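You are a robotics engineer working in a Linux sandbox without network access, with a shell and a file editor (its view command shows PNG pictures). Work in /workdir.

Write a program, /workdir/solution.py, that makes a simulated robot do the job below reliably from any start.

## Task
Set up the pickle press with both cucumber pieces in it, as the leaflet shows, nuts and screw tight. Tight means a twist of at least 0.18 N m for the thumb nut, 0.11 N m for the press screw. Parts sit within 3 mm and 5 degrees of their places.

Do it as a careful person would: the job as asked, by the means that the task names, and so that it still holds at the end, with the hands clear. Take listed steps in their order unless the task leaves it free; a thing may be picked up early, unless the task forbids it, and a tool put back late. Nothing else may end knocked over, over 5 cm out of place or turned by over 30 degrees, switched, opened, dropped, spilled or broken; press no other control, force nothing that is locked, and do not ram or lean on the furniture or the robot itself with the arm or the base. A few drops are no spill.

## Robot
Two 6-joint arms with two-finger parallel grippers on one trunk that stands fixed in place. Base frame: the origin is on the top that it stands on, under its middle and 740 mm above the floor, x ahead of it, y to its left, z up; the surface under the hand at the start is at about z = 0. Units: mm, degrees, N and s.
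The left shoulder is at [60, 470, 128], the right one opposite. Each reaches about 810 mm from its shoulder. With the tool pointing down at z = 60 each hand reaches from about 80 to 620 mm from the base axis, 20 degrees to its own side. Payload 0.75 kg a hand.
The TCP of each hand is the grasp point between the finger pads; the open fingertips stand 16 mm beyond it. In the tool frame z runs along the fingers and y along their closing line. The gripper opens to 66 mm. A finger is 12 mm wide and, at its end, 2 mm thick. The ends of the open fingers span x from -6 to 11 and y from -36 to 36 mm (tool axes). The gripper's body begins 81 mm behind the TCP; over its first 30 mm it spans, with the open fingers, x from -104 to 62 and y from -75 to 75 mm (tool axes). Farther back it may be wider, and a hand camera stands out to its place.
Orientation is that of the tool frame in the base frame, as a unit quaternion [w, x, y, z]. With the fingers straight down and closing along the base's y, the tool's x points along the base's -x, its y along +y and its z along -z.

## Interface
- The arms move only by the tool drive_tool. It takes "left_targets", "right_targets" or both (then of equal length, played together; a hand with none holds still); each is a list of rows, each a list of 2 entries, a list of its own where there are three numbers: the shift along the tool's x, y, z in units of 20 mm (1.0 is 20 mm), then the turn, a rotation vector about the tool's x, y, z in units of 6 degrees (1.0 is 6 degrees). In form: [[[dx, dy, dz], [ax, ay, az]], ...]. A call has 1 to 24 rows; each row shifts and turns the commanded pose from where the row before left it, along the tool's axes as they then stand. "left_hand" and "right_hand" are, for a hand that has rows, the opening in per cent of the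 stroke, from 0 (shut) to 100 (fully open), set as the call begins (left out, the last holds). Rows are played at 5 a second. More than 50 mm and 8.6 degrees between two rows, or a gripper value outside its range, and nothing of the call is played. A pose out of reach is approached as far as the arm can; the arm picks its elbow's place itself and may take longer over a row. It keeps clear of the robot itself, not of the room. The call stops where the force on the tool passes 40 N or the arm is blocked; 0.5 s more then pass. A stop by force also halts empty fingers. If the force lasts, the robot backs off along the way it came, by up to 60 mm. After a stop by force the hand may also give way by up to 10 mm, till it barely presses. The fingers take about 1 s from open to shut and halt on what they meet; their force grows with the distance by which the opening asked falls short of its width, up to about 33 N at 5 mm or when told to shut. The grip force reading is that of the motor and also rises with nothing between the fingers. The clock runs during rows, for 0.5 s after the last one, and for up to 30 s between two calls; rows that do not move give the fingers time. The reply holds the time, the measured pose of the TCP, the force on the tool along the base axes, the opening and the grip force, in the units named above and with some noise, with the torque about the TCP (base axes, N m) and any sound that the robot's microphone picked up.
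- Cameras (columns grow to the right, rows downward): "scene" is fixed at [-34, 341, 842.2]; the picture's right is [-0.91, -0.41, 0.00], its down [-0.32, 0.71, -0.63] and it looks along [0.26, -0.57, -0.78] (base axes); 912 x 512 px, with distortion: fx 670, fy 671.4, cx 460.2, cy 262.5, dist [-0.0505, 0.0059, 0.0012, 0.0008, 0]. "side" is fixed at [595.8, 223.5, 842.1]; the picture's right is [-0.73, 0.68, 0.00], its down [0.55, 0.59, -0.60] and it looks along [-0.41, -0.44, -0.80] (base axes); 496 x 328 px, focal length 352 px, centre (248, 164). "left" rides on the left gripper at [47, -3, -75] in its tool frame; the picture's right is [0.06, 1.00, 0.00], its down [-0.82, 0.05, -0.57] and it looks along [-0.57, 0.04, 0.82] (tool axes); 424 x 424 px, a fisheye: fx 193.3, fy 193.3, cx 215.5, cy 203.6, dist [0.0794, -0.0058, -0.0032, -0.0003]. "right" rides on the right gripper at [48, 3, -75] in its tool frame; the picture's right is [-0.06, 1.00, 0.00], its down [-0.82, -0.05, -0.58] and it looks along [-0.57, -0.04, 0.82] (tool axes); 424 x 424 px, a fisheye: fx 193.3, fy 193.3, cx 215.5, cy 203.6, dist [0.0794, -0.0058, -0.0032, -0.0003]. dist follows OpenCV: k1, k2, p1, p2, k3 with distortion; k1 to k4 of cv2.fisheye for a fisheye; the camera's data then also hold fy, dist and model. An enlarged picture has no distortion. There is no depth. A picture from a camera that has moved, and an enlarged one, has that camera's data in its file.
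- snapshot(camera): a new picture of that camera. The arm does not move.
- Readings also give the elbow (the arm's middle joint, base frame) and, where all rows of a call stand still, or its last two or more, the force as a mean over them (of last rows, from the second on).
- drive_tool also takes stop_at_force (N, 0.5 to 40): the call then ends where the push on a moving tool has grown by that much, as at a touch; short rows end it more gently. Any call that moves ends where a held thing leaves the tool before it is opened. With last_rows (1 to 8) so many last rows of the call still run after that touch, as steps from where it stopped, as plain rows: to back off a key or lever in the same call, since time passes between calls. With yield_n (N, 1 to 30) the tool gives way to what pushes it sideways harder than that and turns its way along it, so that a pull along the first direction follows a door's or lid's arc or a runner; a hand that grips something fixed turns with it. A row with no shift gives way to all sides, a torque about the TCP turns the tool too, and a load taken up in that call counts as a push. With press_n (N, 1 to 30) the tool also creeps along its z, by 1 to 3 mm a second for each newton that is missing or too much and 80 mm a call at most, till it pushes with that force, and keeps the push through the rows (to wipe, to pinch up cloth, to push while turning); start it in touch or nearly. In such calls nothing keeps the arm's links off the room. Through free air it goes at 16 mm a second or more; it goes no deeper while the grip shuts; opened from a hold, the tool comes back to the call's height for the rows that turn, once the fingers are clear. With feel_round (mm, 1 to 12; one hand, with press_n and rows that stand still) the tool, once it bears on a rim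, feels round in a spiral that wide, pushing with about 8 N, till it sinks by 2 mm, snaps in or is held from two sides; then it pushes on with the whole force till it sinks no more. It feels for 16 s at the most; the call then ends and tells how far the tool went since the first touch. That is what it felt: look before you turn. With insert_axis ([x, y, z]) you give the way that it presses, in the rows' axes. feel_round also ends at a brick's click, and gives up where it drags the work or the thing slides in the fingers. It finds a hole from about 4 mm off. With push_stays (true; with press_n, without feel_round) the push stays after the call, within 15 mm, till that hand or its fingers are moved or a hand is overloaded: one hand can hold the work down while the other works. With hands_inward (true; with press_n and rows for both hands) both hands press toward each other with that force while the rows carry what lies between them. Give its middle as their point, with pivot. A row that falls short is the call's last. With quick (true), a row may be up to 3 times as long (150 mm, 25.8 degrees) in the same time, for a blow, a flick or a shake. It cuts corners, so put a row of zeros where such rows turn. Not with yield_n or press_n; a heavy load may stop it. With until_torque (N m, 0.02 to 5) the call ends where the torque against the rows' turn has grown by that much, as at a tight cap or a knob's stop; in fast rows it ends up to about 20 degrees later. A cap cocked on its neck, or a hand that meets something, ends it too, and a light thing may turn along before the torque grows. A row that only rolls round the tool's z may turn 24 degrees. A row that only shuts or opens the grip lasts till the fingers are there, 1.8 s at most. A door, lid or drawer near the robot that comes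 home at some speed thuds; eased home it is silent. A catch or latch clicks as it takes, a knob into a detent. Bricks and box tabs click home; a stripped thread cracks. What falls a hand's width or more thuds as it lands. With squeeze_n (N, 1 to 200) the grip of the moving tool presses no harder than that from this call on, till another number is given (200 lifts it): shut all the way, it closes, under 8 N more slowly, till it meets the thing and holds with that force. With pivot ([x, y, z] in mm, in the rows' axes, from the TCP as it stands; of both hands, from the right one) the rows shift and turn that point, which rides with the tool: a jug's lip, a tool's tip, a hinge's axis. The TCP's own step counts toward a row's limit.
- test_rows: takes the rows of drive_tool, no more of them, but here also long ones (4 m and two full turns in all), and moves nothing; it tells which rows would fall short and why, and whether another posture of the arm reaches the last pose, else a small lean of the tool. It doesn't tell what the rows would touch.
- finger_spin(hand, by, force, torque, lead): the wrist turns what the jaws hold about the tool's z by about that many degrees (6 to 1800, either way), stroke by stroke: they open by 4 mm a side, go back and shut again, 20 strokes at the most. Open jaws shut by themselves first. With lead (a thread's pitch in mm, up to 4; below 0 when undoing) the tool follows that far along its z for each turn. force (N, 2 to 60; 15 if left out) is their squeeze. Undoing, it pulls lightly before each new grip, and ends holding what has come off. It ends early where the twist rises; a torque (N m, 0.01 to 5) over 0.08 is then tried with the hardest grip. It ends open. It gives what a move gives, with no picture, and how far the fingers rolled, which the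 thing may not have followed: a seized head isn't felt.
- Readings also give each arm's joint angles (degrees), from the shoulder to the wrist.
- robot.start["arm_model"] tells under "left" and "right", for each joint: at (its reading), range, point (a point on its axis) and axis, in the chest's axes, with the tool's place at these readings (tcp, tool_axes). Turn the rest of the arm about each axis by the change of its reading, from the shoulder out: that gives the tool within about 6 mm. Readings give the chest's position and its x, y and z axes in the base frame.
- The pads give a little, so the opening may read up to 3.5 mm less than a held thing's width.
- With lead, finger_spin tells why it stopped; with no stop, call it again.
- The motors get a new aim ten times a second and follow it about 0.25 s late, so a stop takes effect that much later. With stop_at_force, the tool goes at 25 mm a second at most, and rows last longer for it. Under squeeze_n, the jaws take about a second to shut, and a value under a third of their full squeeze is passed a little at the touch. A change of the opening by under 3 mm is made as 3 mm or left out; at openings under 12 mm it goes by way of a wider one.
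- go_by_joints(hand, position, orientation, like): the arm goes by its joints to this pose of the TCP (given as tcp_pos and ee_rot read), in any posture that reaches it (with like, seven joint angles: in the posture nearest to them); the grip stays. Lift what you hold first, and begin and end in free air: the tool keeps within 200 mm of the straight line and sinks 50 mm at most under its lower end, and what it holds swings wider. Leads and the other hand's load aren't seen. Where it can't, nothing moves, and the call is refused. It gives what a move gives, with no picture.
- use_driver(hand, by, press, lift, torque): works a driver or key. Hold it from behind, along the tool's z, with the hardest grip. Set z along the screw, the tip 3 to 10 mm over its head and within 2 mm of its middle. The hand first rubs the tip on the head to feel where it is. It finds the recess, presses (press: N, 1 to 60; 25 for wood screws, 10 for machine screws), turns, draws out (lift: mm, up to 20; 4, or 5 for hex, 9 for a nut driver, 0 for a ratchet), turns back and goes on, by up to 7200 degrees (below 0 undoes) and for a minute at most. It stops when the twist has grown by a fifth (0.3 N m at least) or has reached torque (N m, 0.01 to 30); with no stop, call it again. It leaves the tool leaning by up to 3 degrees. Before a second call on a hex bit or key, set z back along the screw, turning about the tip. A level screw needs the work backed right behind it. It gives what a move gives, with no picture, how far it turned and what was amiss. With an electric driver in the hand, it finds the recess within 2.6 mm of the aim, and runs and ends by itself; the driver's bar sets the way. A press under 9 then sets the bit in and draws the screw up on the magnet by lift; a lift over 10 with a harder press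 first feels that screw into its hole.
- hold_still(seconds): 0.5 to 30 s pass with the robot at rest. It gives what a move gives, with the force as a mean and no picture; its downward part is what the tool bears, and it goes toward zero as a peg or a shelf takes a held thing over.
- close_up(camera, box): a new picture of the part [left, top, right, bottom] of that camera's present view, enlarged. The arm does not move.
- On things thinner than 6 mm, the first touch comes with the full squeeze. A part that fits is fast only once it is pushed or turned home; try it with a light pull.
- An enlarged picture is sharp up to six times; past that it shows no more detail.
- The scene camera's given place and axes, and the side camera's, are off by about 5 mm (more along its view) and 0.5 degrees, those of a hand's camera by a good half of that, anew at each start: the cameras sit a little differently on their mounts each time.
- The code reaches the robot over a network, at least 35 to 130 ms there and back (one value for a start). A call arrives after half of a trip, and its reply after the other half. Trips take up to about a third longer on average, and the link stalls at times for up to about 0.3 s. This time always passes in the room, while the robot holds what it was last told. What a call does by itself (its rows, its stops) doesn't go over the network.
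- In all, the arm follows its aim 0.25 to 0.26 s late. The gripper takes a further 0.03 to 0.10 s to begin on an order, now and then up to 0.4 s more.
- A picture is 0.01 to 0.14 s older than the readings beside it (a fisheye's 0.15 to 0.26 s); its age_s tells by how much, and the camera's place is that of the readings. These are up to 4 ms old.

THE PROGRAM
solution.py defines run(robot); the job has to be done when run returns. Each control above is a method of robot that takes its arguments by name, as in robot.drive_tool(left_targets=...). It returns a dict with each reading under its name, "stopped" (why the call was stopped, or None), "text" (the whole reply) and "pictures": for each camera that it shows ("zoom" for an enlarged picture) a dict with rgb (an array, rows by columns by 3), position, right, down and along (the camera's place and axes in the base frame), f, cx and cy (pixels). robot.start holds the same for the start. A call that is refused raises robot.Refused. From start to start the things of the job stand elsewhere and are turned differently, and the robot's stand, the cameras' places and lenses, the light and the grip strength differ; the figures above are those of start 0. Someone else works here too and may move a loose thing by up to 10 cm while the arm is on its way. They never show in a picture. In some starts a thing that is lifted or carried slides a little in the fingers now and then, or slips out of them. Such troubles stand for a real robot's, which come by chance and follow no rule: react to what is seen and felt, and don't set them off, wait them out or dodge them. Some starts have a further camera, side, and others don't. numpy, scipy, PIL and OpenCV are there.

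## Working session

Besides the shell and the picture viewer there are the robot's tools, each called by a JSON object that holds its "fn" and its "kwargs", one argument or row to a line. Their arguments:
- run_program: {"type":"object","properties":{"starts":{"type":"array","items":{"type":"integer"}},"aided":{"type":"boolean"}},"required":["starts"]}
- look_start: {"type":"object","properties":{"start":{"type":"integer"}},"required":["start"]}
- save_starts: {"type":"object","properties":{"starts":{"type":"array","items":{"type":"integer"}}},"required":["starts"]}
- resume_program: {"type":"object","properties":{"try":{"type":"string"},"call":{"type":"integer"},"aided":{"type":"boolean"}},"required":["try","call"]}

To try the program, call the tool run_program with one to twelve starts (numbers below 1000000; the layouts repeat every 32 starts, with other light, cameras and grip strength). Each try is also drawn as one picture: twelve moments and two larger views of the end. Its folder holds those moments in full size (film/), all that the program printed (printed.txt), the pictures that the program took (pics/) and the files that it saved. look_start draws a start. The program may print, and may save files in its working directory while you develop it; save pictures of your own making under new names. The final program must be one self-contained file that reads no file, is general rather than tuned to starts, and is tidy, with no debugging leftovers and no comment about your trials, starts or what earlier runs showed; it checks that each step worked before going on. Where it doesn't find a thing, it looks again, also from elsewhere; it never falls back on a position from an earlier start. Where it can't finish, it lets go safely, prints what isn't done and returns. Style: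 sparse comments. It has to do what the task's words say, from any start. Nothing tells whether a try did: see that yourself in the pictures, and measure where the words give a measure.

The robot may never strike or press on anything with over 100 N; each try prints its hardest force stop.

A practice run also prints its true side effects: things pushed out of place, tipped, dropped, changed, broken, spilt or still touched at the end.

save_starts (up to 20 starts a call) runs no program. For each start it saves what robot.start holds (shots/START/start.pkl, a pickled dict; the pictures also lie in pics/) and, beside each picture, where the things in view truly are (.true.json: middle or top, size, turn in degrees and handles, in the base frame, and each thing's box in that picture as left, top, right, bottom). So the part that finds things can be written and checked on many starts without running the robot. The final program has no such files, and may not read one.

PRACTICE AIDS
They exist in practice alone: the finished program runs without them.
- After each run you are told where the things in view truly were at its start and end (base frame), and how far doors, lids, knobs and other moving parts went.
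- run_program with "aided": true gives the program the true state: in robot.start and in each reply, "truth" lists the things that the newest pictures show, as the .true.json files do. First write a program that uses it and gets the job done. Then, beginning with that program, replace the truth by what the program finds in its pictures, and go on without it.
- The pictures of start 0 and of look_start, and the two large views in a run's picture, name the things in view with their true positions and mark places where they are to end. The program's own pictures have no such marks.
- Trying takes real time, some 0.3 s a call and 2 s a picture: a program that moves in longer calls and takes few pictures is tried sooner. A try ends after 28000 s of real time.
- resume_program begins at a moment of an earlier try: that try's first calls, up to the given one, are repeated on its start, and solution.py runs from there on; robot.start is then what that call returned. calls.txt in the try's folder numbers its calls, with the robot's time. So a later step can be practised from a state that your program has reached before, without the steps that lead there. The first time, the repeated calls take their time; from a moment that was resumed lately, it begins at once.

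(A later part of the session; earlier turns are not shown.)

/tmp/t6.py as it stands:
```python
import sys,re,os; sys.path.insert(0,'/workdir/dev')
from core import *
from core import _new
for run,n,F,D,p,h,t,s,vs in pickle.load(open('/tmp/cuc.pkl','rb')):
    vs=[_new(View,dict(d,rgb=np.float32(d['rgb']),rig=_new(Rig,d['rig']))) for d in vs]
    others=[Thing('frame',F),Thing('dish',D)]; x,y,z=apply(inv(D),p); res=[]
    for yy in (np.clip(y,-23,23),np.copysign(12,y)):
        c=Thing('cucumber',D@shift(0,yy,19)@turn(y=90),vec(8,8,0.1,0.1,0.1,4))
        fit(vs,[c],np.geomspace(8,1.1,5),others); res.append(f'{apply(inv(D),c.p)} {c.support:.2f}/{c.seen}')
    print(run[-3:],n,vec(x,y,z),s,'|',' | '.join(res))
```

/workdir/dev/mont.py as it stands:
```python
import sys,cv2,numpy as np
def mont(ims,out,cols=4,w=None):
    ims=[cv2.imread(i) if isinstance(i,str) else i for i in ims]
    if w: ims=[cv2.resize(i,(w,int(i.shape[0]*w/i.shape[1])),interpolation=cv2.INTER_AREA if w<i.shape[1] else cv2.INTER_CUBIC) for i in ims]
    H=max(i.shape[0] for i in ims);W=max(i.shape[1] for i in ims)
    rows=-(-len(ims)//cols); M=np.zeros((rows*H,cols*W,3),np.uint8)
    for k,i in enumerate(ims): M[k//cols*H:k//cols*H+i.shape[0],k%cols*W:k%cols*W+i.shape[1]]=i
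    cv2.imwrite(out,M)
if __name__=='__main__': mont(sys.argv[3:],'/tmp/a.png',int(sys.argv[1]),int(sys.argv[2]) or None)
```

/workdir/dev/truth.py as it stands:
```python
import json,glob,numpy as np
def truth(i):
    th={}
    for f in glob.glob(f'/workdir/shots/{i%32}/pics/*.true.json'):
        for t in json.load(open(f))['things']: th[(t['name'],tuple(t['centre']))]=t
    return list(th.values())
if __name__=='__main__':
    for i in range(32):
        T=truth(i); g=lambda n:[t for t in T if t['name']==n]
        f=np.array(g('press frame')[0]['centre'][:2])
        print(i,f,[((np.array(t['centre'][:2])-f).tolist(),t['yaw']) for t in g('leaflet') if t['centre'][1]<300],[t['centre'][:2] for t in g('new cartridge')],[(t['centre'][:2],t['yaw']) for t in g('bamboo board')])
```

```bash
cd /workdir; cat src/70_plan.py; cat src/40_find.py
```

```text
# ---------------------------------------------------------------- choosing grips

HOVER = 50.0
COMFORT = {"cucumber": 3, "screw": 25}  # the room that the hand likes to have round it at the part's goal
LEANS = ((0, 0), (16, 4), (-16, 4), (28, 8), (-28, 8))
TIPPING = ((40, -50, 0), (-50, 40, 12), (0, 0, 25), (20, 20, 30), (-20, -20, 30))  # first lean, last lean, cost

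# G is the tool's pose in the part's frame; a grip that is not final serves only to move the part elsewhere.
Grip = namedtuple("Grip", "G opening width cost final")
Move = namedtuple("Move", "cost arm grip goal final")
NO_MOVE = Move(np.inf, None, None, None, False)


def pinch(x, y, z, yaw, lean):
    """The tool from above with its fingertips at this place, leaning about the closing line."""
    return flat(x, y, z + 0.09 * abs(lean), yaw) @ DOWN @ shift(z=-4) @ turn(y=lean) @ shift(z=-12)


def unrolled(thing):
    """The pose of a cucumber or screw with its y axis level; a screw may also stand on its knob."""
    axis = thing.T[:3, 2]
    if thing.kind == "cucumber":
        return flat(*thing.p, heading(axis)) @ turn(y=tilt(thing.T))
    if thing.kind == "screw" and axis[2] < -0.8:
        return flat(*thing.p, heading(thing.p - (60, np.copysign(470, thing.p[1]), 0))) @ turn(x=180)
    if thing.kind == "screw":
        return flat(*thing.p, heading(-axis)) @ turn(y=-tilt(thing.T))
    return thing.T


def screw_grips():
    """The screw can be stood up only with the hand leaning over its knob and the camera on the side of its shaft."""
    grips = []
    for flip, roll in itertools.product((0, 180), (0, 20, -20)):
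        def at(z, lean, back):
            return shift(z=z) @ turn(z=roll) @ turn(y=90 - lean) @ turn(z=flip) @ DOWN @ shift(-3, 0, -back)

        for (lean, cost), opening in itertools.product(LEANS, (52,) if roll else (60, 51)):
            final = flip == 180 and lean > 20
            cost = cost * (not final) + (60 - opening) / 3 + abs(roll) / 3
            grips.append(Grip(at(0, lean, 9 if roll else 3), opening, 42, cost, final))
        grips += [Grip(at(-28, lean, 6), 26, 12, 4 + abs(roll) / 5 - lean / 4, False) for lean in (0, -20, -45)]
    return grips


def grips_of(thing):
    kind, rounds, grips = thing.kind, range(0, 360, 20), []
    if kind == "screw":
        return screw_grips()
    for lean, cost in LEANS + ((4, 2), (-4, 2)) * (kind == "nut"):
        if kind == "dish":
            walls = [(x, s * (DISH_W - DISH_WALL) / 2, 0, abs(x) / 10) for s in (-1, 1) for x in (-20, 0, 20)]
            walls += [(s * (DISH_L - DISH_WALL) / 2, 0, 90, 12) for s in (-1, 1)]
            grips += [Grip(pinch(x, y, DISH_H - 24, yaw + flip, lean), 26, DISH_WALL, cost + more, True)
                      for x, y, yaw, more in walls for flip in (0, 180)]
        elif kind == "cucumber":
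            grips += [Grip(turn(y=-90) @ turn(x=roll) @ pinch(x, 0, -7, flip, lean), opening, 30,
                           cost + abs(x) / 6 + abs(roll) / 5 + (48 - opening) / 3, True)
                      for x in (0, -25, 25) for flip in (0, 180) for roll, opening in ((0, 48), (0, 38), (15, 40), (-15, 40))]
        elif kind == "yoke":
            grips += [Grip(turn(z=flip) @ pinch(x, 0, 3, 0, lean), 52, 34, cost + abs(x - 20) / 8, True)
                      for x in (-45, -20, 0, 20, 45) for flip in (0, 180)]
        else:
            grips += [Grip(pinch(0, 0, 12 if kind == "lid" else 5, yaw, lean) @ shift(-2), 46, 28, cost,
                           kind == "lid" or abs(lean) < 5) for yaw in rounds]
    return grips


def awkwardness(arm, T, opening, skip, comfort=12.0):
    """What speaks against a pose of the hand; infinite if it cannot be taken."""
    if not arm.reaches(T) or not arm.reaches(shift(z=6) @ T):
        return np.inf
    q = arm.rig.solve(T)
    balls = arm.balls(q, hand_balls(opening))
    body = balls[balls[:, 3] > 0]
    if tilt(T) < 160:
        balls = np.vstack([balls, body - np.r_[HOVER * T[:3, 2], 0]])
    gaps = arm.room.gaps(balls, skip)
    tight = min(gaps[:-1].min(), (body[:, 2] - body[:, 3]).min() - 6)
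    if tight < 0.5:
        return np.inf
    limits = np.minimum(q - Q_LOW, Q_HIGH - q)
    return (18 * max(0, 1 - tight / comfort) ** 2 + max(0, 15 - gaps[-1]) / 4 + np.maximum(0, 12 - limits).sum() / 3
            + max(0, 15 - arm.elbow_room(q)) / 4 + abs(q[5]) / 90 + 10 * sum(norm(between(T, F)) < 14 for F in arm.failures))


def free_spots(room, thing):
    """Places on the table where the thing has room, the best first."""
    skin, spots = thing.skin(), []
    base = {"cucumber": shift(z=CUCUMBER_R) @ turn(y=90), "screw": shift(z=21) @ turn(y=-90)}.get(thing.kind, pose())
    turned = [turn(z=yaw) @ base for yaw in ((0,) if thing.kind == "nut" else range(0, 360, 30))]
    balls = np.array([np.column_stack([apply(T, skin), np.zeros(len(skin))]) for T in turned])
    for x, y in itertools.product(range(130, 450, 25), range(-400, 260, 25)):
        for T, gap in zip(turned, room.gaps(balls + (x, y, 0, 0), [thing]).min(0)):
            if gap > 9:
                spots.append((max(0, 40 - gap) / 3 + norm(thing.p[:2] - (x, y)) / 150, shift(x, y) @ T))
    return sorted(spots, key=lambda s: s[0])


def tipping(arms, room, nut):
    """A quarter turn of an overturned nut toward upright, or a move to where there is room for that."""
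    flipped, spots, moves = tilt(nut.T) > 135, free_spots(room, nut), []
    middle = apply(nut.T, (0, 0, 6 if flipped else 10))
    yaws = range(0, 360, 20) if flipped else heading(nut.T[:3, 2]) + vec(0, 180)

    def hand(x, y, z, yaw, lean):
        return flat(x, y, z, yaw) @ DOWN @ turn(y=lean) @ shift(-3.5, 0, -12)

    for arm in arms:
        near = [(cost, *T[:2, 3]) for cost, T in spots if 250 < norm(T[:2, 3] - arm.shoulder[:2]) < 580][:20]
        ends = [(cost + sum(awkwardness(arm, hand(x, y, 10, way, lean), 46, [nut], 30) for lean in TIPPING[0][:2]), x, y, way)
                for cost, x, y in near for way in range(0, 360, 30)]
        for (cost, x, y, way), yaw, (first, last, more) in itertools.product(sorted(ends)[:1], yaws, TIPPING):
            G = inv(nut.T) @ hand(*middle, yaw, first)
            goal = hand(x, y, 0, way, last) @ inv(G)
            if tilt(goal) < tilt(nut.T) + 45:
                goal = shift(z=-apply(goal, nut.skin())[:, 2].min()) @ goal
                start = more + awkwardness(arm, nut.T @ G, 46, [nut], 30)
                moves.append(Move(start + cost, arm, Grip(G, 46, 28, 0, False), goal, False))
    return min(moves, key=lambda m: m.cost, default=NO_MOVE)


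def plan(arms, room, thing, goals):
    """The next move of a part: straight to one of its goals, or to a spot from where that can be done."""
    if thing.kind == "nut" and tilt(thing.T) > 45:
        return tipping(arms, room, thing)
    thing.T = unrolled(thing)
    skip, comfort = room.all(thing.kind) if thing.kind == "cucumber" else [thing], COMFORT.get(thing.kind, 12)
    starts, ends, moves = [], [], []
    for arm, grip in itertools.product(arms, grips_of(thing)):
        start = grip.cost + awkwardness(arm, thing.T @ grip.G, grip.opening, [thing])
        costs = [awkwardness(arm, goal @ grip.G, grip.width + 4, skip, comfort) for goal in goals if grip.final] or [np.inf]
        starts.append((start, arm, grip))
        ends.append((min(costs) + grip.cost, arm, grip))
        moves.append(Move(start + min(costs), arm, grip, goals[np.argmin(costs)], True))
    best = min(moves, key=lambda m: m.cost)
    starts, ends = (sorted((o for o in options if o[0] < np.inf), key=lambda o: o[0])[:40] for options in (starts, ends))

    def cheapest(options, spot):
        found = np.inf, None, None
        for cost, arm, grip in options:
            if cost < found[0] and norm(spot[:2, 3] - arm.shoulder[:2]) < 680:
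                found = min(found, (cost + awkwardness(arm, spot @ grip.G, grip.opening, [thing]), arm, grip),
                            key=lambda o: o[0])
        return found

    if starts and ends and best.cost > 18 + ends[0][0]:
        tried = 0
        for cost, spot in free_spots(room, thing):
            if tried > 40 or 14 + cost + starts[0][0] + ends[0][0] > best.cost:
                break
            second = cheapest(ends, spot)[0]
            first, arm, grip = cheapest(starts, spot) if second < np.inf else (np.inf, None, None)
            tried += first < np.inf
            best = min(best, Move(14 + cost + first + second, arm, grip, spot, False), key=lambda m: m.cost)
    return best


def dragging(arms, room, thing):
    """An arm, its pose with the fingertips on top of a part that is hemmed in, and the shift that frees the part most."""
    skin = apply(thing.T, thing.skin())
    balls, top = np.column_stack([skin, np.zeros(len(skin))]), skin[:, 2].max()

    def freedom(way):
        gaps = room.gaps(balls + np.outer((0, 0.15, 0.4, 0.7, 1), np.r_[way, 0])[:, None], [thing]).min(0)
        return min(gaps[-1], 30) + 5 * min(0, gaps.min() - gaps[0])

    way = max((apply(turn(z=a), (length, 0, 0)) for length in (25, 45) for a in range(0, 360, 15)), key=freedom)
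    poses = [flat(*thing.p[:2], top, yaw) @ DOWN @ shift(-4, 0, -16) for yaw in range(0, 360, 15)]
    cost, arm, T = min(((awkwardness(arm, T, 20, [thing]) + awkwardness(arm, pose(way) @ T, 20, [thing]), arm, T)
                        for arm in arms for T in poses), key=lambda o: o[0])
    if cost == np.inf:
        raise Failed(f"no hand can get at the {thing.kind}")
    return arm, inv(thing.T) @ T, pose(way)


# ---------------------------------------------------------------- finding things

TABLE = (-60, 620, -620, 440)

# colour, height at which it shows, length, width, corner radius, turn after which it looks the same
PATTERNS = {
    "frame": ("wood", 16, 226, 132, 2, 180), "yoke": ("wood", 12, 216, 36, 1, 180), "lid": ("wood", 6, 118, 74, 8, 180),
    "stand": ("wood", 15, 51, 51, 1, 90), "board": ("straw", 6, 100, 112, 1, 180), "nut": ("brass", 11, 28, 28, 14, 0),
    "cucumber": ("green", 15, 98, 30, 4, 180), "screw": ("red", 21, 25, 41, 5, 180), "cartridge": ("blue", 75, 54, 54, 27, 0),
    "dish": ("bead", DISH_H - 1.5, DISH_L - 3, DISH_W - 3, 8.5, 180),
}


def colour_maps(view):
    """How much each pixel looks like each material, and which pixels show the table's things at all."""
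    if view.colours is None:
        hue, sat, val = cv2.split(cv2.cvtColor(view.rgb / 255, cv2.COLOR_RGB2HSV))
        hue = (hue + 60) % 360 - 60

        def over(v, level, soft):
            return np.clip((v - level) / soft + 0.5, 0, 1)

        def shade(low, high, saturation):
            return over(hue, low, 4) * over(-hue, -high, 4) * over(sat, saturation, 0.1) * over(val, 0.2, 0.1)

        size = 2 * int(max(2, view.f[0] / 80)) + 1
        red, blue = view.rgb[..., 0], view.rgb[..., 2]
        dark, cool = (cv2.morphologyEx(v, cv2.MORPH_BLACKHAT, np.ones((size, size))) for v in (red, red - blue))
        bead = over(dark, 12, 12) * over(cool, 5, 6) * over(blue - red, -10, 10)
        maps = dict(
            wood=shade(16, 40, 0.2), brass=shade(39, 60, 0.55), green=shade(72, 140, 0.22), red=shade(-18, 12, 0.35),
            straw=shade(41, 64, 0.22), blue=shade(190, 220, 0.42), bead=cv2.dilate(bead, np.ones((2, 2))),
            clear=(view.mask == 0) & ((val > 0.24) | (sat > 0.35)))
        view.colours = {name: np.uint8(share * 255) for name, share in maps.items()}
    return view.colours


def plan_view(views, colour, cells):
    """The share of a colour at these points, over all the views, and where any view sees them."""
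    total = weight = np.zeros(cells.shape[:2], np.float32)
    for view in views:
        uv, maps, ray = view.project(cells), colour_maps(view), view.origin - cells
        steep = np.clip(unit(ray)[..., 2] - 0.45, 0, 1)
        w = view.inside(uv) * (sample(maps["clear"], uv) / 255) * steep * view.f[0] / norm(ray, axis=-1)
        total, weight = total + w * sample(maps[colour], uv) / 255, weight + w
    return np.float32(total / (weight + 1e-6)), np.float32(weight > 0.01)


def candidates(kind, views, others, area, floor, count):
    """The likeliest places of a thing that lies on this floor: (score, x, y, yaw)."""
    colour, height, length, width, r, period = PATTERNS[kind]
    cell = 2.5 if kind == "dish" else np.clip(length / 30, 2.5, 5)
    x, y = np.meshgrid(np.arange(area[0], area[1], cell), np.arange(area[2], area[3], cell), indexing="ij")
    cells = np.dstack([x, y, np.full_like(x, floor + height)])
    share, seen = plan_view(views, colour, cells)
    for other in others:
        if other.kind in PATTERNS and other.kind != "dish" and floor < 1 and other.p[2] < 30:
            level = cells * (1, 1, 0) + (0, 0, other.p[2] + (other.kind not in ("cucumber", "screw")))
            if other.kind != "board" or kind == "nut":
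                seen *= other.distance(level) > 1
    half = int((np.hypot(length, width) / 2 + 14) / cell)
    grid = np.dstack([*np.mgrid[-half:half + 1, -half:half + 1] * cell, np.zeros((2 * half + 1,) * 2)])
    best, turned = np.full_like(share, -1), np.zeros_like(share)
    for yaw in np.arange(0, period or 1, 5 if length > 100 else 9):
        d = prism_distance(apply(turn(z=-yaw), grid), (length, width, r, -999, 999, 0, 0))
        inner, outer = (np.abs(d) < 2.2, np.abs(np.abs(d) - 9) < 3) if kind == "dish" else (d < -1, np.abs(d - 8) < 4)
        (a, na), (b, nb) = ([cv2.filter2D(m, -1, np.float32(k / k.sum()), borderType=cv2.BORDER_CONSTANT)
                             for m in (share * seen, seen)] for k in (inner, outer))
        score = a / np.maximum(na, 0.7) - b / np.maximum(nb, 0.3)
        turned[score > best] = yaw
        best = np.maximum(best, score)
    out = []
    while len(out) < count and best.max() > 0.15:
        i = np.unravel_index(best.argmax(), best.shape)
        out.append((best[i], x[i], y[i], turned[i]))
        best[np.hypot(x - x[i], y - y[i]) < max(0.7 * min(length, width), 0.3 * length)] = -1
    return out


def lying(kind, x, y, floor, yaw, fallen):
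    """The ways in which a thing may lie whose colour shows at this place."""
    if kind == "nut" and fallen:
        ways = [(flat(x, y, floor, yaw), RESTING)] + [
            (flat(x, y, floor + 13, way) @ turn(y=90) @ shift(z=-9), RESTING) for way in range(0, 360, 30)]
    elif kind == "cucumber":
        ways = [(flat(x, y, floor + CUCUMBER_R + 1, yaw) @ turn(y=90), vec(30, 30, 3, 4, 4, 20))]
    elif kind == "screw":
        ways = [(flat(x, y, floor + 21, yaw + flip) @ turn(y=-lean), vec(30, 30, 1, 1.5, 1.5, 20))
                for flip in (0, 180) for lean in (90, 68)] + [(shift(x, y, floor + KNOB_HALF) @ turn(x=180), RESTING)]
    else:
        ways = [(flat(x, y, floor, yaw), RESTING)]
    return [Thing(kind, T, sigma) for T, sigma in ways]


def best_views(views, thing, count):
    def worth(view):
        uv = view.project(thing.p + np.mgrid[-1:2, -1:2, 0:1].reshape(3, -1).T * min(PATTERNS[thing.kind][2:4]) / 2)
        return view.shows(uv).mean() * view.f[0] / norm(view.origin - thing.p) * unit(view.origin - thing.p)[2]
    return sorted(views, key=worth, reverse=True)[:count]


def find(kind, views, others=(), area=TABLE, floor=0.0, count=4, fallen=False):
    """Things of this kind whose outlines fit the views, the most convincing first."""
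    found = []
    for score, x, y, yaw in candidates(kind, views, others, area, floor, count):
        ways = lying(kind, x, y, floor, yaw, fallen)
        for thing in ways:
            fit(best_views(views, thing, 4), [thing], (8, 4, 2), others)
            if kind == "nut" and thing.support > 0.75:
                break
        thing = max(ways, key=lambda t: t.support)
        thing.score = score
        if thing.support > 0.35 and thing.seen >= 12 and norm(thing.p[:2] - (x, y)) < 20:
            found.append(thing)
    return sorted(found, key=lambda t: -t.score * t.support)


def right_way(view, nut):
    """The pose of a nut that lies flat, turned over if need be: only its underside shows the round hub."""
    middle = apply(nut.T, (0, 0, NUT_H / 2))
    if 45 < tilt(nut.T) < 135 or unit(view.origin - middle)[2] < 0.75:
        return nut.T
    r, a = np.mgrid[6.3:10.5:0.3, 0:2 * np.pi:0.036]
    face = sample(view.rgb, view.project(middle + np.dstack([r * np.cos(a), r * np.sin(a), 0 * r + NUT_H / 2])))
    hub = np.abs(np.diff(face, axis=0)).mean() > 1.35 * np.abs(np.diff(face, axis=1)).mean()
    return nut.T if hub == (tilt(nut.T) > 90) else nut.T @ shift(z=NUT_H) @ turn(x=180)
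```

```bash
cd /workdir; python3 /tmp/t6.py 2>&1 | cut -c1-200 | tail -80; cat dev/hooks.py | head -120
```

```text
111 105 [ -4.61 -11.01  18.3 ] 0.97/195 | [ -4.63 -10.93  18.98] 0.97/192 | [ -4.62 -10.93  18.98] 0.97/192
111 114 [  0.05 -21.24  17.59] 0.95/193 | [  0.17 -21.17  18.97] 0.92/184 | [ 0.1  -9.35 19.  ] 0.43/87
111 143 [ 2.59 21.03 17.97] 0.96/174 | [ 4.1  20.76 18.98] 0.91/161 | [ 4.1  20.76 18.97] 0.91/160
111 146 [  0.07 -24.85  14.45] 0.73/100 | [  3.18 -25.    19.  ] 0.96/87 | [  4.64 -14.72  19.  ] 0.15/21
112 91 [  0.28 -22.2   18.54] 0.88/175 | [  0.17 -22.12  18.96] 0.82/165 | [  0.54 -12.8   19.  ] 0.28/55
112 141 [ 5.11 23.47 18.37] 0.99/198 | [ 5.04 23.36 18.93] 0.96/192 | [ 5.04 23.35 18.9 ] 0.96/192
112 144 [  1.87 -24.7   19.07] 0.93/153 | [  2.18 -24.69  19.  ] 0.87/116 | [ 2.31 -9.96 18.99] 0.30/61
113 99 [  4.8  -18.53  17.21] 0.99/178 | [  8.54 -17.65  19.01] 0.87/72 | [  9.05 -17.    19.03] 0.59/49
113 125 [ 4.65 20.5  17.8 ] 0.97/195 | [ 4.59 20.21 18.97] 0.87/174 | [ 4.59 20.21 18.95] 0.87/174
113 128 [ 10.74 -23.92  17.3 ] 0.80/139 | [  9.76 -24.21  19.01] 0.79/119 | [  4.98 -11.3   19.01] 0.27/53
114 99 [  1.76 -16.15  16.02] 0.90/183 | [  5.08 -15.11  18.99] 0.73/148 | [  5.12 -15.06  18.99] 0.75/153
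114 123 [ 2.89 27.12 16.57] 0.88/166 | [ 1.71 26.4  18.98] 0.76/152 | [ 1.62  5.52 19.01] 0.08/17
114 126 [  8.44 -23.57  21.77] 0.94/136 | [  8.24 -23.67  19.03] 0.85/137 | [ 8.64 -9.84 19.03] 0.29/49
115 94 [  1.21 -18.79  16.61] 0.73/147 | [  1.05 -17.62  18.98] 0.61/123 | [  1.05 -17.62  18.98] 0.61/123
115 122 [ 4.66 26.68 17.2 ] 0.99/127 | [ 4.77 26.32 18.98] 0.92/127 | [ 0.51 13.31 19.  ] 0.10/21
115 125 [  0.99 -23.93  20.94] 0.81/83 | [  1.05 -23.83  18.99] 0.68/86 | [  0.51 -11.71  19.  ] 0.20/31
116 98 [  1.41 -17.74  14.79] 0.97/190 | [  2.04 -16.6   18.99] 0.75/152 | [  2.66 -16.59  18.99] 0.74/150
116 122 [ 0.54 19.15 17.94] 0.98/197 | [ 0.36 18.94 18.95] 0.90/184 | [ 0.36 18.94 18.95] 0.90/184
116 125 [  5.85 -23.71  17.41] 0.98/124 | [  5.35 -23.8   19.  ] 0.91/116 | [ 5.19 -6.68 19.01] 0.16/27
117 100 [  5.   -23.9   16.99] 0.91/186 | [  5.21 -23.43  18.99] 0.75/153 | [  5.11 -12.25  19.  ] 0.17/34
117 138 [ 0.12 20.7  18.11] 0.98/197 | [ 0.09 20.51 18.94] 0.92/184 | [ 0.09 20.51 18.94] 0.92/184
117 141 [  5.41 -23.79  21.76] 0.77/111 | [  4.97 -23.35  18.98] 0.72/121 | [ 4.41 -8.82 19.  ] 0.20/40
118 97 [  2.09 -21.13  18.21] 0.90/180 | [  2.   -20.9   18.96] 0.86/173 | [  2.14 -12.07  19.01] 0.44/87
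118 120 [ 1.69 18.99 16.63] 0.91/186 | [-0.48 18.4  18.97] 0.70/141 | [-0.43 18.39 18.96] 0.71/142
118 123 [  5.48 -23.77  16.79] 0.87/129 | [  3.64 -24.07  19.02] 0.68/113 | [  6.05 -11.86  19.02] 0.25/50
119 103 [ -1.64 -20.05  17.39] 0.76/152 | [ -1.9  -19.39  18.96] 0.70/141 | [ -1.9  -19.36  18.97] 0.70/140
119 140 [ 4.92 22.57 17.22] 0.99/199 | [ 4.87 22.06 18.99] 0.81/165 | [ 4.87 22.06 18.98] 0.81/165
119 143 [  0.63 -24.42  17.33] 0.91/105 | [  0.68 -24.73  19.  ] 0.88/105 | [ 0.79 -9.15 19.  ] 0.18/33
120 108 [-1.56 18.7  16.78] 0.92/181 | [-5.27 18.   18.96] 0.98/173 | [-2.13 18.17 18.98] 0.80/161
120 132 [ -0.03 -22.74  17.17] 0.98/197 | [ -0.1  -22.43  18.98] 0.82/165 | [ -0.   -21.43  18.97] 0.60/121
120 135 [-4.26 24.25 19.56] 0.87/110 | [-4.45 24.21 19.01] 0.74/121 | [-4.14  8.63 19.  ] 0.25/47
121 99 [  5.37 -20.52  18.38] 0.95/191 | [  5.5  -20.29  18.96] 0.85/174 | [  5.59 -18.79  18.99] 0.55/112
121 124 [ 1.8  21.49 16.66] 0.99/198 | [ 1.77 20.94 18.98] 0.80/162 | [ 1.74 20.94 18.98] 0.80/162
121 127 [  6.05 -23.58  20.06] 0.91/153 | [  5.04 -23.46  18.99] 0.86/143 | [ 5.94 -8.47 19.  ] 0.23/45
122 100 [-2.15 22.1  15.27] 0.64/126 | [-1.46 20.27 19.  ] 0.46/93 | [-2.56 10.63 19.01] 0.36/73
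122 120 [ -1.72 -23.13  17.13] 0.99/199 | [ -1.68 -22.81  18.99] 0.81/163 | [ -1.86 -17.45  19.01] 0.32/65
122 123 [-0.81 23.32 20.51] 0.87/152 | [-0.79 23.1  19.01] 0.70/119 | [-0.5  10.37 19.  ] 0.27/50
123 127 [  0.67 -24.23  15.36] 0.82/161 | [ -0.3  -22.98  18.98] 0.62/127 | [  0.77 -11.87  19.  ] 0.36/73
123 148 [ 1.5  22.04 15.88] 0.89/180 | [-1.51 21.14 18.97] 0.70/141 | [ 1.12 21.16 18.99] 0.72/144
123 151 [  0.36 -23.4   18.49] 0.70/117 | [  1.64 -23.49  19.01] 0.73/124 | [ 3.25 -8.18 19.02] 0.24/48
124 101 [  5.19 -15.89  17.44] 0.92/183 | [  6.06 -15.37  18.97] 0.79/158 | [  6.06 -15.37  18.97] 0.79/158
124 141 [ 3.04 24.51 16.93] 0.96/193 | [ 3.08 24.11 18.99] 0.70/141 | [ 1.72 24.1  19.  ] 0.67/134
124 144 [  5.15 -24.12  22.68] 0.79/119 | [  7.93 -23.63  19.01] 0.92/157 | [  8.12 -14.23  19.  ] 0.17/31
125 95 [-3.72 22.53 16.9 ] 0.81/166 | [-2.92 22.11 18.98] 0.64/130 | [-2.82 11.73 19.  ] 0.41/81
125 118 [ -5.94 -25.38  15.63] 0.90/183 | [ -1.88 -24.4   18.98] 0.68/135 | [ -4.42 -14.38  18.99] 0.05/10
125 121 [-8.19 22.95 14.93] 0.73/121 | [-4.35 23.48 18.99] 0.64/109 | [-5.96 11.27 18.99] 0.23/45
126 118 [ 0.79 21.69 16.23] 0.81/163 | [ 0.71 20.57 18.98] 0.60/121 | [ 0.56 15.2  19.  ] 0.23/45
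126 143 [ -1.42 -25.7   17.05] 0.95/190 | [ -1.37 -25.33  18.99] 0.81/162 | [ -1.07 -19.69  19.01] 0.27/54
126 146 [-1.48 23.21 19.95] 0.93/159 | [-1.17 23.23 19.01] 0.89/150 | [-0.99  8.67 19.01] 0.17/32
127 102 [ -6.29 -20.63  17.55] 0.82/164 | [ -7.03 -20.18  18.94] 0.72/144 | [-6.19 -9.25 18.98] 0.41/82
127 128 [ 4.24 27.45 16.74] 0.91/106 | [ 0.7  26.76 18.98] 0.80/157 | [ 4.11  5.41 19.03] 0.20/40
127 131 [ -7.46 -22.    21.58] 0.79/129 | [ -4.02 -21.74  18.99] 0.87/141 | [-3.07 -8.65 18.99] 0.27/48
128 95 [  1.34 -23.46  15.81] 0.85/170 | [  1.4  -22.57  18.99] 0.71/143 | [  1.26 -12.93  19.  ] 0.26/51
128 115 [-0.34 25.05 16.82] 1.00/201 | [-0.41 24.66 18.99] 0.81/163 | [-0.29 17.71 19.  ] 0.30/61
128 118 [  1.41 -24.14  18.82] 0.90/129 | [  0.86 -24.16  18.98] 0.78/127 | [  1.39 -10.43  19.  ] 0.32/62
129 93 [  2.5  -23.15  18.  ] 0.94/190 | [  3.01 -22.92  18.96] 0.89/178 | [  2.83 -18.56  18.99] 0.40/80
129 116 [ 2.94 25.95 15.3 ] 0.95/178 | [ 6.9  24.94 18.97] 0.87/149 | [ 7.15 20.24 18.97] 0.39/68
129 119 [ 17.35 -24.15  35.42] 0.77/125 | [  3.33 -22.28  19.01] 0.83/131 | [  4.85 -13.77  18.99] 0.12/19
131 104 [ 0.66 24.31 16.59] 0.94/190 | [ 0.34 23.49 18.99] 0.65/133 | [ 0.38 14.13 19.  ] 0.24/49
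131 149 [ -3.17 -26.39  15.8 ] 0.96/142 | [ -2.92 -25.6   18.99] 0.73/146 | [ -2.03 -17.76  18.99] 0.08/16
131 152 [-0.02 24.34 18.65] 0.83/126 | [ 0.61 24.39 18.99] 0.82/113 | [ 0.16  9.05 18.99] 0.29/58
132 99 [  3.21 -18.85  18.56] 0.81/161 | [  3.14 -18.69  18.94] 0.77/153 | [  2.97 -13.85  19.  ] 0.25/50
132 151 [ 1.16 23.48 18.79] 0.97/195 | [ 0.64 23.44 18.98] 0.98/199 | [ 0.72 21.82 18.94] 0.50/103
132 154 [  4.8  -24.34  17.92] 0.67/104 | [  5.12 -24.38  19.  ] 0.69/111 | [  6.39 -11.98  18.99] 0.32/52
133 99 [  2.37 -22.86  16.42] 0.87/174 | [  2.34 -21.95  18.99] 0.80/161 | [  2.48 -11.74  19.01] 0.22/44
133 125 [ 2.94 19.94 15.76] 0.90/183 | [-0.36 18.98 18.98] 0.78/157 | [-0.35 18.98 18.95] 0.78/157
133 128 [  5.8  -23.91  16.52] 0.87/103 | [  2.97 -24.38  19.02] 0.76/94 | [  5.14 -10.13  19.02] 0.17/33
134 100 [  2.83 -21.43  21.25] 0.86/172 | [  2.54 -22.29  19.03] 0.84/168 | [  2.68 -13.67  19.01] 0.41/83
134 138 [ 1.92 21.34 17.89] 1.00/200 | [ 1.93 21.35 18.98] 0.94/190 | [ 1.91 21.34 18.96] 0.94/190
134 141 [  1.95 -24.42  20.97] 0.93/119 | [  2.7  -24.19  18.99] 0.74/124 | [  2.77 -11.64  19.01] 0.24/45
140 103 [  2.49 -20.01  16.15] 0.81/162 | [  2.56 -19.    18.99] 0.67/133 | [  1.59 -13.35  19.01] 0.21/43
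140 152 [ 1.16 26.09 16.81] 0.92/186 | [-1.51 25.38 18.96] 0.76/155 | [ 1.95  3.67 19.02] 0.21/42
140 155 [  5.05 -22.15  19.49] 0.81/140 | [  5.52 -22.1   19.03] 0.82/142 | [ 5.16 -6.37 19.01] 0.24/49
# development only: logging, recording, checkpoints
import pickle, sys, time, traceback, copyreg, types
np.set_printoptions(precision=2,suppress=True,linewidth=200)
_log=open('log.txt','w'); _T=[0.0]; _TR=[]
def log(*a): print(f'[{_T[0]:6.1f}]',*a,file=_log,flush=True)
class Tape:
    def __init__(s,robot): s.r=robot; s.start=robot.start; s.Refused=robot.Refused; s.n=0; s.f=open('tape.pkl','wb'); s.put('start',{},robot.start)
    def put(s,name,k,r):
        r=dict(r); r['pictures']={c:dict(p,rgb=cv2.imencode('.png',np.asarray(p['rgb']))[1]) for c,p in (r.get('pictures') or {}).items()}
        pickle.dump((name,k,r),s.f); s.f.flush()
    def __getattr__(s,name):
        if name.startswith('__'): raise AttributeError(name)
        def call(**k):
            try: r=getattr(s.r,name)(**k)
            except s.Refused as e: log('REFUSED',name,e); s.put(name,k,dict(refused=str(e))); raise
            s.n+=1; _T[0]=r.get('time',_T[0]) or _T[0]; s.put(name,k,r)
            if r.get('truth'): _TR[:]=r['truth'] if isinstance(r['truth'],list) else r['truth']['things']
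            if r.get('stopped'): log('STOPPED',name,r['stopped'])
            odd=[l for l in r['text'].splitlines() if not l.startswith(('left_','right_','chest','time','hardest press','stops so far','stopped in','left joints allow','right joints allow'))]
            if odd and name not in('snapshot','close_up'): log('  >',name,s.n,'|',' / '.join(odd))
            return r
        return call
_fr=open('friction.txt','w')
_play=Arm.play
def play(s,legs,*a,**k):
    q0=s.q; r=_play(s,legs,*a,**k)
    print(s.name,int(k.get('learn',True) and r and s.aim_known),int(bool(s.held)),*np.r_[q0,legs[-1][-1],s.aim,s.q,s.way,s.force].round(3),file=_fr,flush=True)
    return r
Arm.play=play
_settle=Arm.settle
def settle(s,T,tol,*a,**k):
    tip=k.get('tip',vec(0,0,16)); e=s.miss(T,tip)[0]; n=s.robot.n; r=_settle(s,T,tol,*a,**k)
    if s.robot.n>n: log('  settle',e[:3],'->',s.miss(T,tip)[0],s.robot.n-n,r)
    return r
Arm.settle=settle
def wrap(cls,name,say):
    f=getattr(cls,name) if cls else globals()[name]
    def g(*a,**k):
        try: r=f(*a,**k)
        except Exception as e: log('!!',name,type(e).__name__,e,traceback.extract_tb(e.__traceback__)[-1].lineno); raise
        m=say(r,*a,**k)
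        if m is not None: log(m)
        return r
    if cls: setattr(cls,name,staticmethod(g) if isinstance(cls.__dict__.get(name),staticmethod) else g)
    else: globals()[name]=g
def _p(t): return f"{t.kind} {t.p} h{heading(t.T[:3,2 if t.kind in('cucumber','screw') else 0]):.1f} t{tilt(t.T):.1f} s{t.support:.2f}/{t.seen}"+_tr(t)
def _tr(t):
    c=[x for x in _TR if t.kind in x['name'] and (t.kind!='screw' or 'stand' not in x['name'])]
    if not c: return ''
    x=min(c,key=lambda x:norm(x['centre']-t.p)); return f" TRUE {x['centre']} {x.get('yaw')} {x.get('tilt','')}"
wrap(None,'plan',lambda m,arms,room,t,*a:f'PLAN {t.kind} {t.p} {m.arm.name} final={m.final} cost {m.cost:.1f} lean {180-tilt(t.T@m.grip.G):.0f} G {m.grip.G[:3,3]} goal {m.goal[:3,3]} tilt {tilt(t.T):.0f}>{tilt(m.goal):.0f}' if m.arm else 'PLAN none')
wrap(Handler,'drag',lambda r,s,t:f'  DRAG #{s.robot.n} {_p(t)}')
wrap(Handler,'refit',lambda r,s,v,t,*a,**k:f'  refit #{s.robot.n} {r} {_p(t)}')
wrap(Handler,'spot',lambda r,s,t,*a:f'  spot #{s.robot.n} {r} {_p(t)}')
wrap(Handler,'pick',lambda r,s,arm,t,g:f'  picked #{s.robot.n} w {arm.width} off {between(inv(g.G),inv(arm.grasp))}')
wrap(Handler,'inspect',lambda r,s,arm,g:f'  inspect #{s.robot.n} w {arm.width} off {between(inv(g.G),inv(arm.grasp))} {_p(arm.held)}')
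wrap(Handler,'lower',lambda r,s,arm,goal,*a,**k:f'  lower #{s.robot.n} {between(goal,arm.held.T)} F {arm.force}')
wrap(Handler,'check',lambda r,s,*a,**k:f'  check #{s.robot.n} {r}')
def checkpoint(job,name):
    pickle.dump({a.name:a.rig.x for a in job.arms},open('rigs.pkl','wb'))
    parts=job.room.parts; job.arms[0].drive([STILL])
    st=dict(parts=[dict(vars(t)) for t in parts],placed=[parts.index(t) for t in job.placed],n=job.robot.n,
        arms=[{k:(dict(vars(v)) if k=='rig' else parts.index(v) if k=='held' and v else v) for k,v in vars(a).items() if k not in('robot','room','grip')} for a in job.arms])
    pickle.dump(st,open(f'ck_{name}.pkl','wb')); log('== checkpoint',name,'call',job.robot.n)
def restore(robot,path):
    st=pickle.load(open(path,'rb')); _T[0]=robot.start['time']; new=lambda c,d:(lambda o:(vars(o).update(d),o)[1])(c.__new__(c))
    job=Job.__new__(Job); job.robot=robot; job.room=room=Room(); job.views=[]; job.guide=None; room.parts=[new(Thing,dict(d,solids=SOLIDS[d['kind']])) for d in st['parts']]; room.frame=room.all('frame')[0]; room.home=room.frame.p.copy()
    job.placed=[room.parts[i] for i in st['placed']]; job.arms=[]; robot.n=st['n']
    for d in st['arms']:
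        a=new(Arm,dict(d,failures=[])); a.rig=new(Rig,d['rig']); a.robot=robot; a.room=room; job.arms.append(a)
        if a.held is not None: a.held=room.parts[a.held]
    pickle.dump({a.name:a.rig.x for a in job.arms},open('rigs.pkl','wb')); open('base.txt','w').write(f'{DEV[1]} {robot.n}')
    return job
wrap(Arm,'sink',lambda r,s,T,tip=vec(0,0,16),*a:f'  sink {r} {s.miss(T,tip)[0][:3]} F {s.force}')
wrap(Handler,'witness',lambda r,s,arm,v:f'  witness #{s.robot.n} off {between(inv(arm.grip.G),inv(arm.grasp))} {_p(arm.held)}')
wrap(Turner,'tighten',lambda r,s,arm,t:f'  TIGHTEN #{arm.robot.n} {r} q5 {arm.q[5]:.0f} M {arm.twist} lag {arm.aim[5]-arm.q[5]:.2f} w {arm.width}')
wrap(Turner,'stroke',lambda r,s,arm,t:f'  stroke {r} {arm.T[:3,3]} q5 {arm.q[5]:.0f} M {arm.twist} w {arm.width} F {arm.force}')
wrap(Handler,'find_frame',lambda r,s,arm:f'  FIND_FRAME #{s.robot.n} {_p(s.room.frame)}')
exec(compile(open('/workdir/dev/trial.py').read(),'trial','exec'))
```

```bash
cd /workdir; cat dev/sum.sh; cat dev/trial.py; cat dev/build.py; cat dev/core.py
```

```text
#!/bin/bash
# irregular events of a batch
for r in /workdir/runs/$1_*; do echo "== $(basename $r) $(grep TIGHTEN $r/log.txt | awk '{for(i=1;i<=NF;i++) if($i=="M") printf "%s ",$(i+1)}')"; grep -E "!!|left the tool|force on|blocked|REFUSED|FIND_FRAME|DRAG|leant|PLAN none|spot #" $r/log.txt | cut -c1-130; done
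STEPS=['survey','seat_dish','load_cucumbers','lay_lid','fit_yoke','tighten_nuts','tighten_screw']
def run(robot):
    """DEV = [last step] or [last step, run to resume, checkpoint]; last step 'x' runs dev/x.py"""
    t0=time.time(); robot=Tape(robot); steps=STEPS[:STEPS.index(DEV[0])+1] if DEV and DEV[0]!='x' else STEPS
    if len(DEV)>3:
        def far(o):
            st=pickle.load(open(f'/workdir/runs/{o[0]}/ck_{o[1]}.pkl','rb'))['arms']
            return sum(norm(vec(*d['reply'][d['name']+'_tcp_pos'])-robot.start[d['name']+'_tcp_pos']) for d in st)
        DEV[1:]=min(zip(DEV[1::2],DEV[2::2]),key=far); log('resumed',DEV); steps=STEPS[:min(7,STEPS.index(DEV[2])+2)] if DEV[0]=='survey' else steps
    if len(DEV)>1: job=restore(robot,f'/workdir/runs/{DEV[1]}/ck_{DEV[2]}.pkl'); steps=steps[STEPS.index(DEV[2])+1:]
    else: job=Job(robot)
    try:
        if DEV and DEV[0]=='x': exec(compile(open('/workdir/dev/x.py').read(),'x','exec'),dict(globals(),job=job,robot=robot)); steps=[]
        for name in steps:
            getattr(job,name)()
            if name=='survey':
                for a in job.arms: log(a.name,a.rig.x)
                for t in job.room.parts: log(_p(t),round(float(t.score),2))
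            checkpoint(job,name)
        for a in job.arms: job.park(a)
    except Exception: log(traceback.format_exc())
    log('wall',round(time.time()-t0))
import glob,sys
s=''.join(open(f).read() for f in sorted(glob.glob('/workdir/src/*.py')))
if len(sys.argv)<2 or sys.argv[1]!='final':
    s+='\n\nDEV = %r\nexec(compile(open("/workdir/dev/hooks.py").read(), "hooks", "exec"))\n'%(sys.argv[1:],)
compile(s,'solution.py','exec'); open('/workdir/solution.py','w').write(s); print(len(s.splitlines()),'lines')
import glob,pickle,sys,time
sys.path.insert(0,'/workdir/dev')
for _f in sorted(glob.glob('/workdir/src/*.py')): exec(compile(open(_f).read(),_f,'exec'))
from mont import mont
from truth import truth
np.set_printoptions(precision=2,suppress=True,linewidth=170)
SHO={'left':vec(60,470,128),'right':vec(60,-470,128)}
def tp(r,h): q=r[h+'_ee_rot']; return pose(r[h+'_tcp_pos'],Rotation.from_quat([*q[1:],q[0]]).as_matrix())
def load(run,rigs=None):
    d=pickle.load(open(f'/workdir/runs/{run}/rec.pkl','rb'))
    rigs=rigs or {h:Rig(SHO[h],inv(tp(d['start'],h))@camera_pose(d['start']['pictures'][h])) for h in SHO}
    V=[]
    for r in d['rec']:
        h=r['cam']; v=View(r['pic'],rigs[h],joints(SHO[h],tp(r['read'],h)),r['read'][h+'_gripper_width']) if h in SHO else View(r['pic'])
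        v.tag=r['tag']; v.cam=h; v.zoom=r['box'] is not None; V.append(v)
    return rigs,V
NAMES={'enamel dish':'dish','cucumber piece':'cucumber','drop lid':'lid','yoke bar':'yoke','thumb nut':'nut','press screw':'screw','bamboo board':'board','screw stand':'stand','press frame':'frame'}
def true_things(i):
    out=[]
    for t in truth(i):
        k=NAMES.get(t['name']); c=t['centre']
        if k=='cucumber': out.append(Thing(k,flat(*c,t['yaw'])@turn(y=90)))
        elif k=='screw': out.append(Thing(k,flat(*c,t['yaw'])@turn(y=-90)@shift(z=20)))
        elif k: out.append(Thing(k,flat(c[0],c[1],0,t['yaw'])))
    return out
def draw(v,things,up=1.0,mask=False):
    im=cv2.resize(np.clip(v.rgb,0,255).astype(np.uint8)[...,::-1],None,fx=up,fy=up,interpolation=cv2.INTER_CUBIC)
    for t in things:
        for g in t.edges(v.origin):
            if len(g[0]):
                for u in v.project(apply(t.T,g[0])):
                    if abs(u).max()<3000: cv2.circle(im,(int(((u[0]+.5)*up-.5)*8),int(((u[1]+.5)*up-.5)*8)),7,(255,0,255),-1,cv2.LINE_AA,3)
    if mask:
        m=cv2.resize(v.mask,im.shape[1::-1],interpolation=cv2.INTER_NEAREST); cv2.drawContours(im,cv2.findContours(m,cv2.RETR_LIST,cv2.CHAIN_APPROX_NONE)[0],-1,(0,255,255),1)
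    return im
def report(matches):
    import collections; D=collections.defaultdict(list)
    for m in matches:
        r=-misses(m)/m['scale']
        for k in set(m['group']): s=(m['group']==k); D[(m['thing'].kind,k)].append((r[s&m['found']],s.sum()))
    for k in sorted(D):
        r=np.concatenate([x[0] for x in D[k]]); n=sum(x[1] for x in D[k])
        if len(r): print(k[0],int(k[1]),f'{len(r)}/{n} out {np.median(r):.2f} mad {np.median(abs(r-np.median(r))):.2f}')
def tape(run):
    out=[]
    with open(f'/workdir/runs/{run}/tape.pkl','rb') as f:
        while True:
            try: out.append(pickle.load(f))
            except EOFError: return out
def views_of(run,X=None):
    """all hand views of a run, rebuilt from its tape"""
    Tp=tape(run); dec=lambda p:dict(p,rgb=cv2.imdecode(p['rgb'],1))
    import os; root,n0=run,0
    while os.path.exists(f'/workdir/runs/{root}/base.txt'):
        root,n=open(f'/workdir/runs/{root}/base.txt').read().split(); n0=n0 or int(n)
    s0=pickle.load(open(f'/workdir/runs/{root}/tape.pkl','rb'))[2]
    class R: start=dict(s0,pictures={c:dec(p) for c,p in s0['pictures'].items()})
    arms={h:Arm(R,h,Room()) for h in SHO}; V=[]
    if X is None:
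        try: X=pickle.load(open(f'/workdir/runs/{run}/rigs.pkl','rb'))
        except FileNotFoundError: X={}
    for h in X: arms[h].rig.x=np.array(X[h])
    for h in arms: arms[h].read(Tp[0][2])
    for n,(name,k,r) in enumerate([x for x in Tp[1:] if 'refused' not in x[2]],1+n0):
        if 'right_tcp_pos' in r:
            for h in arms:
                if h+'_targets' in k or k.get('hand')==h: arms[h].read(r)
        if name in('snapshot','close_up') and 'pictures' in r:
            h=k['camera']; p=dec(list(r['pictures'].values())[0]); a=arms.get(h)
            v=View(p,a.rig,a.q,a.width,a.gain if name=='close_up' else None) if a else View(p)
            if a: a.gain=v.gain
            v.n,v.cam,v.zoom=n,h,name=='close_up'; V.append(v)
    return arms,V
class Replay:
    """hands back a run's replies in order"""
    class Refused(Exception): pass
    def __init__(s,run):
        s.T=tape(run); s.n=0; s.start=s.dec(s.T[0][2])
    def dec(s,r): return dict(r,pictures={c:dict(p,rgb=cv2.imdecode(p['rgb'],1)) for c,p in r['pictures'].items()})
    def __getattr__(s,name):
        def call(**k):
            s.n+=1
            while name!='drive_tool' and s.T[s.n][0]=='drive_tool': s.n+=1
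            if name=='drive_tool' and s.T[s.n][0]!=name: s.n-=1; return s.last
            assert s.T[s.n][0]==name,(s.n,name,s.T[s.n][0]); r=s.dec(s.T[s.n][2])
            if name=='drive_tool': s.last=r
            return r
        return call
def pt(t): return f"{t.kind} {t.p} h{heading(t.T[:3,2 if t.kind in('cucumber','screw') else 0]):.1f} t{tilt(t.T):.1f} s{t.support:.2f}/{t.seen}"
def survey_views(run):
    """the views of a run's survey (saved by /tmp/mk.py) and the parts that it found"""
    new=lambda c,d:(lambda o:(vars(o).update(d),o)[1])(c.__new__(c))
    V=[new(View,dict(d,rgb=np.float32(d['rgb']),rig=new(Rig,d['rig']))) for d in pickle.load(open(f'/tmp/sv_{run}.pkl','rb'))]
    P=[new(Thing,dict(d,solids=SOLIDS[d['kind']])) for d in pickle.load(open(f'/workdir/runs/{run}/ck_survey.pkl','rb'))['parts']]
    return V,P
_new=lambda c,d:(lambda o:(vars(o).update(d),o)[1])(c.__new__(c))
def job_of(run,ck):
    st=pickle.load(open(f'/workdir/runs/{run}/ck_{ck}.pkl','rb')); room=Room(); room.parts=[_new(Thing,dict(d,solids=SOLIDS[d['kind']])) for d in st['parts']]; room.frame=room.all('frame')[0]; arms=[]
    for d in st['arms']:
        a=_new(Arm,dict(d,failures=[])); a.rig=_new(Rig,d['rig']); a.room=room; arms.append(a)
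    return room,arms
def view_from(path,arm,width=66.0,gain=None):
    """a view from a run's pics folder, with the arm (rig) of another run of the same start"""
    import json; p=dict(json.load(open(path+'.json')),rgb=cv2.imread(path+'.png')[...,::-1])
    return View(p,arm.rig,joints(arm.shoulder,camera_pose(p)@inv(arm.rig.mount)),width,gain)
```

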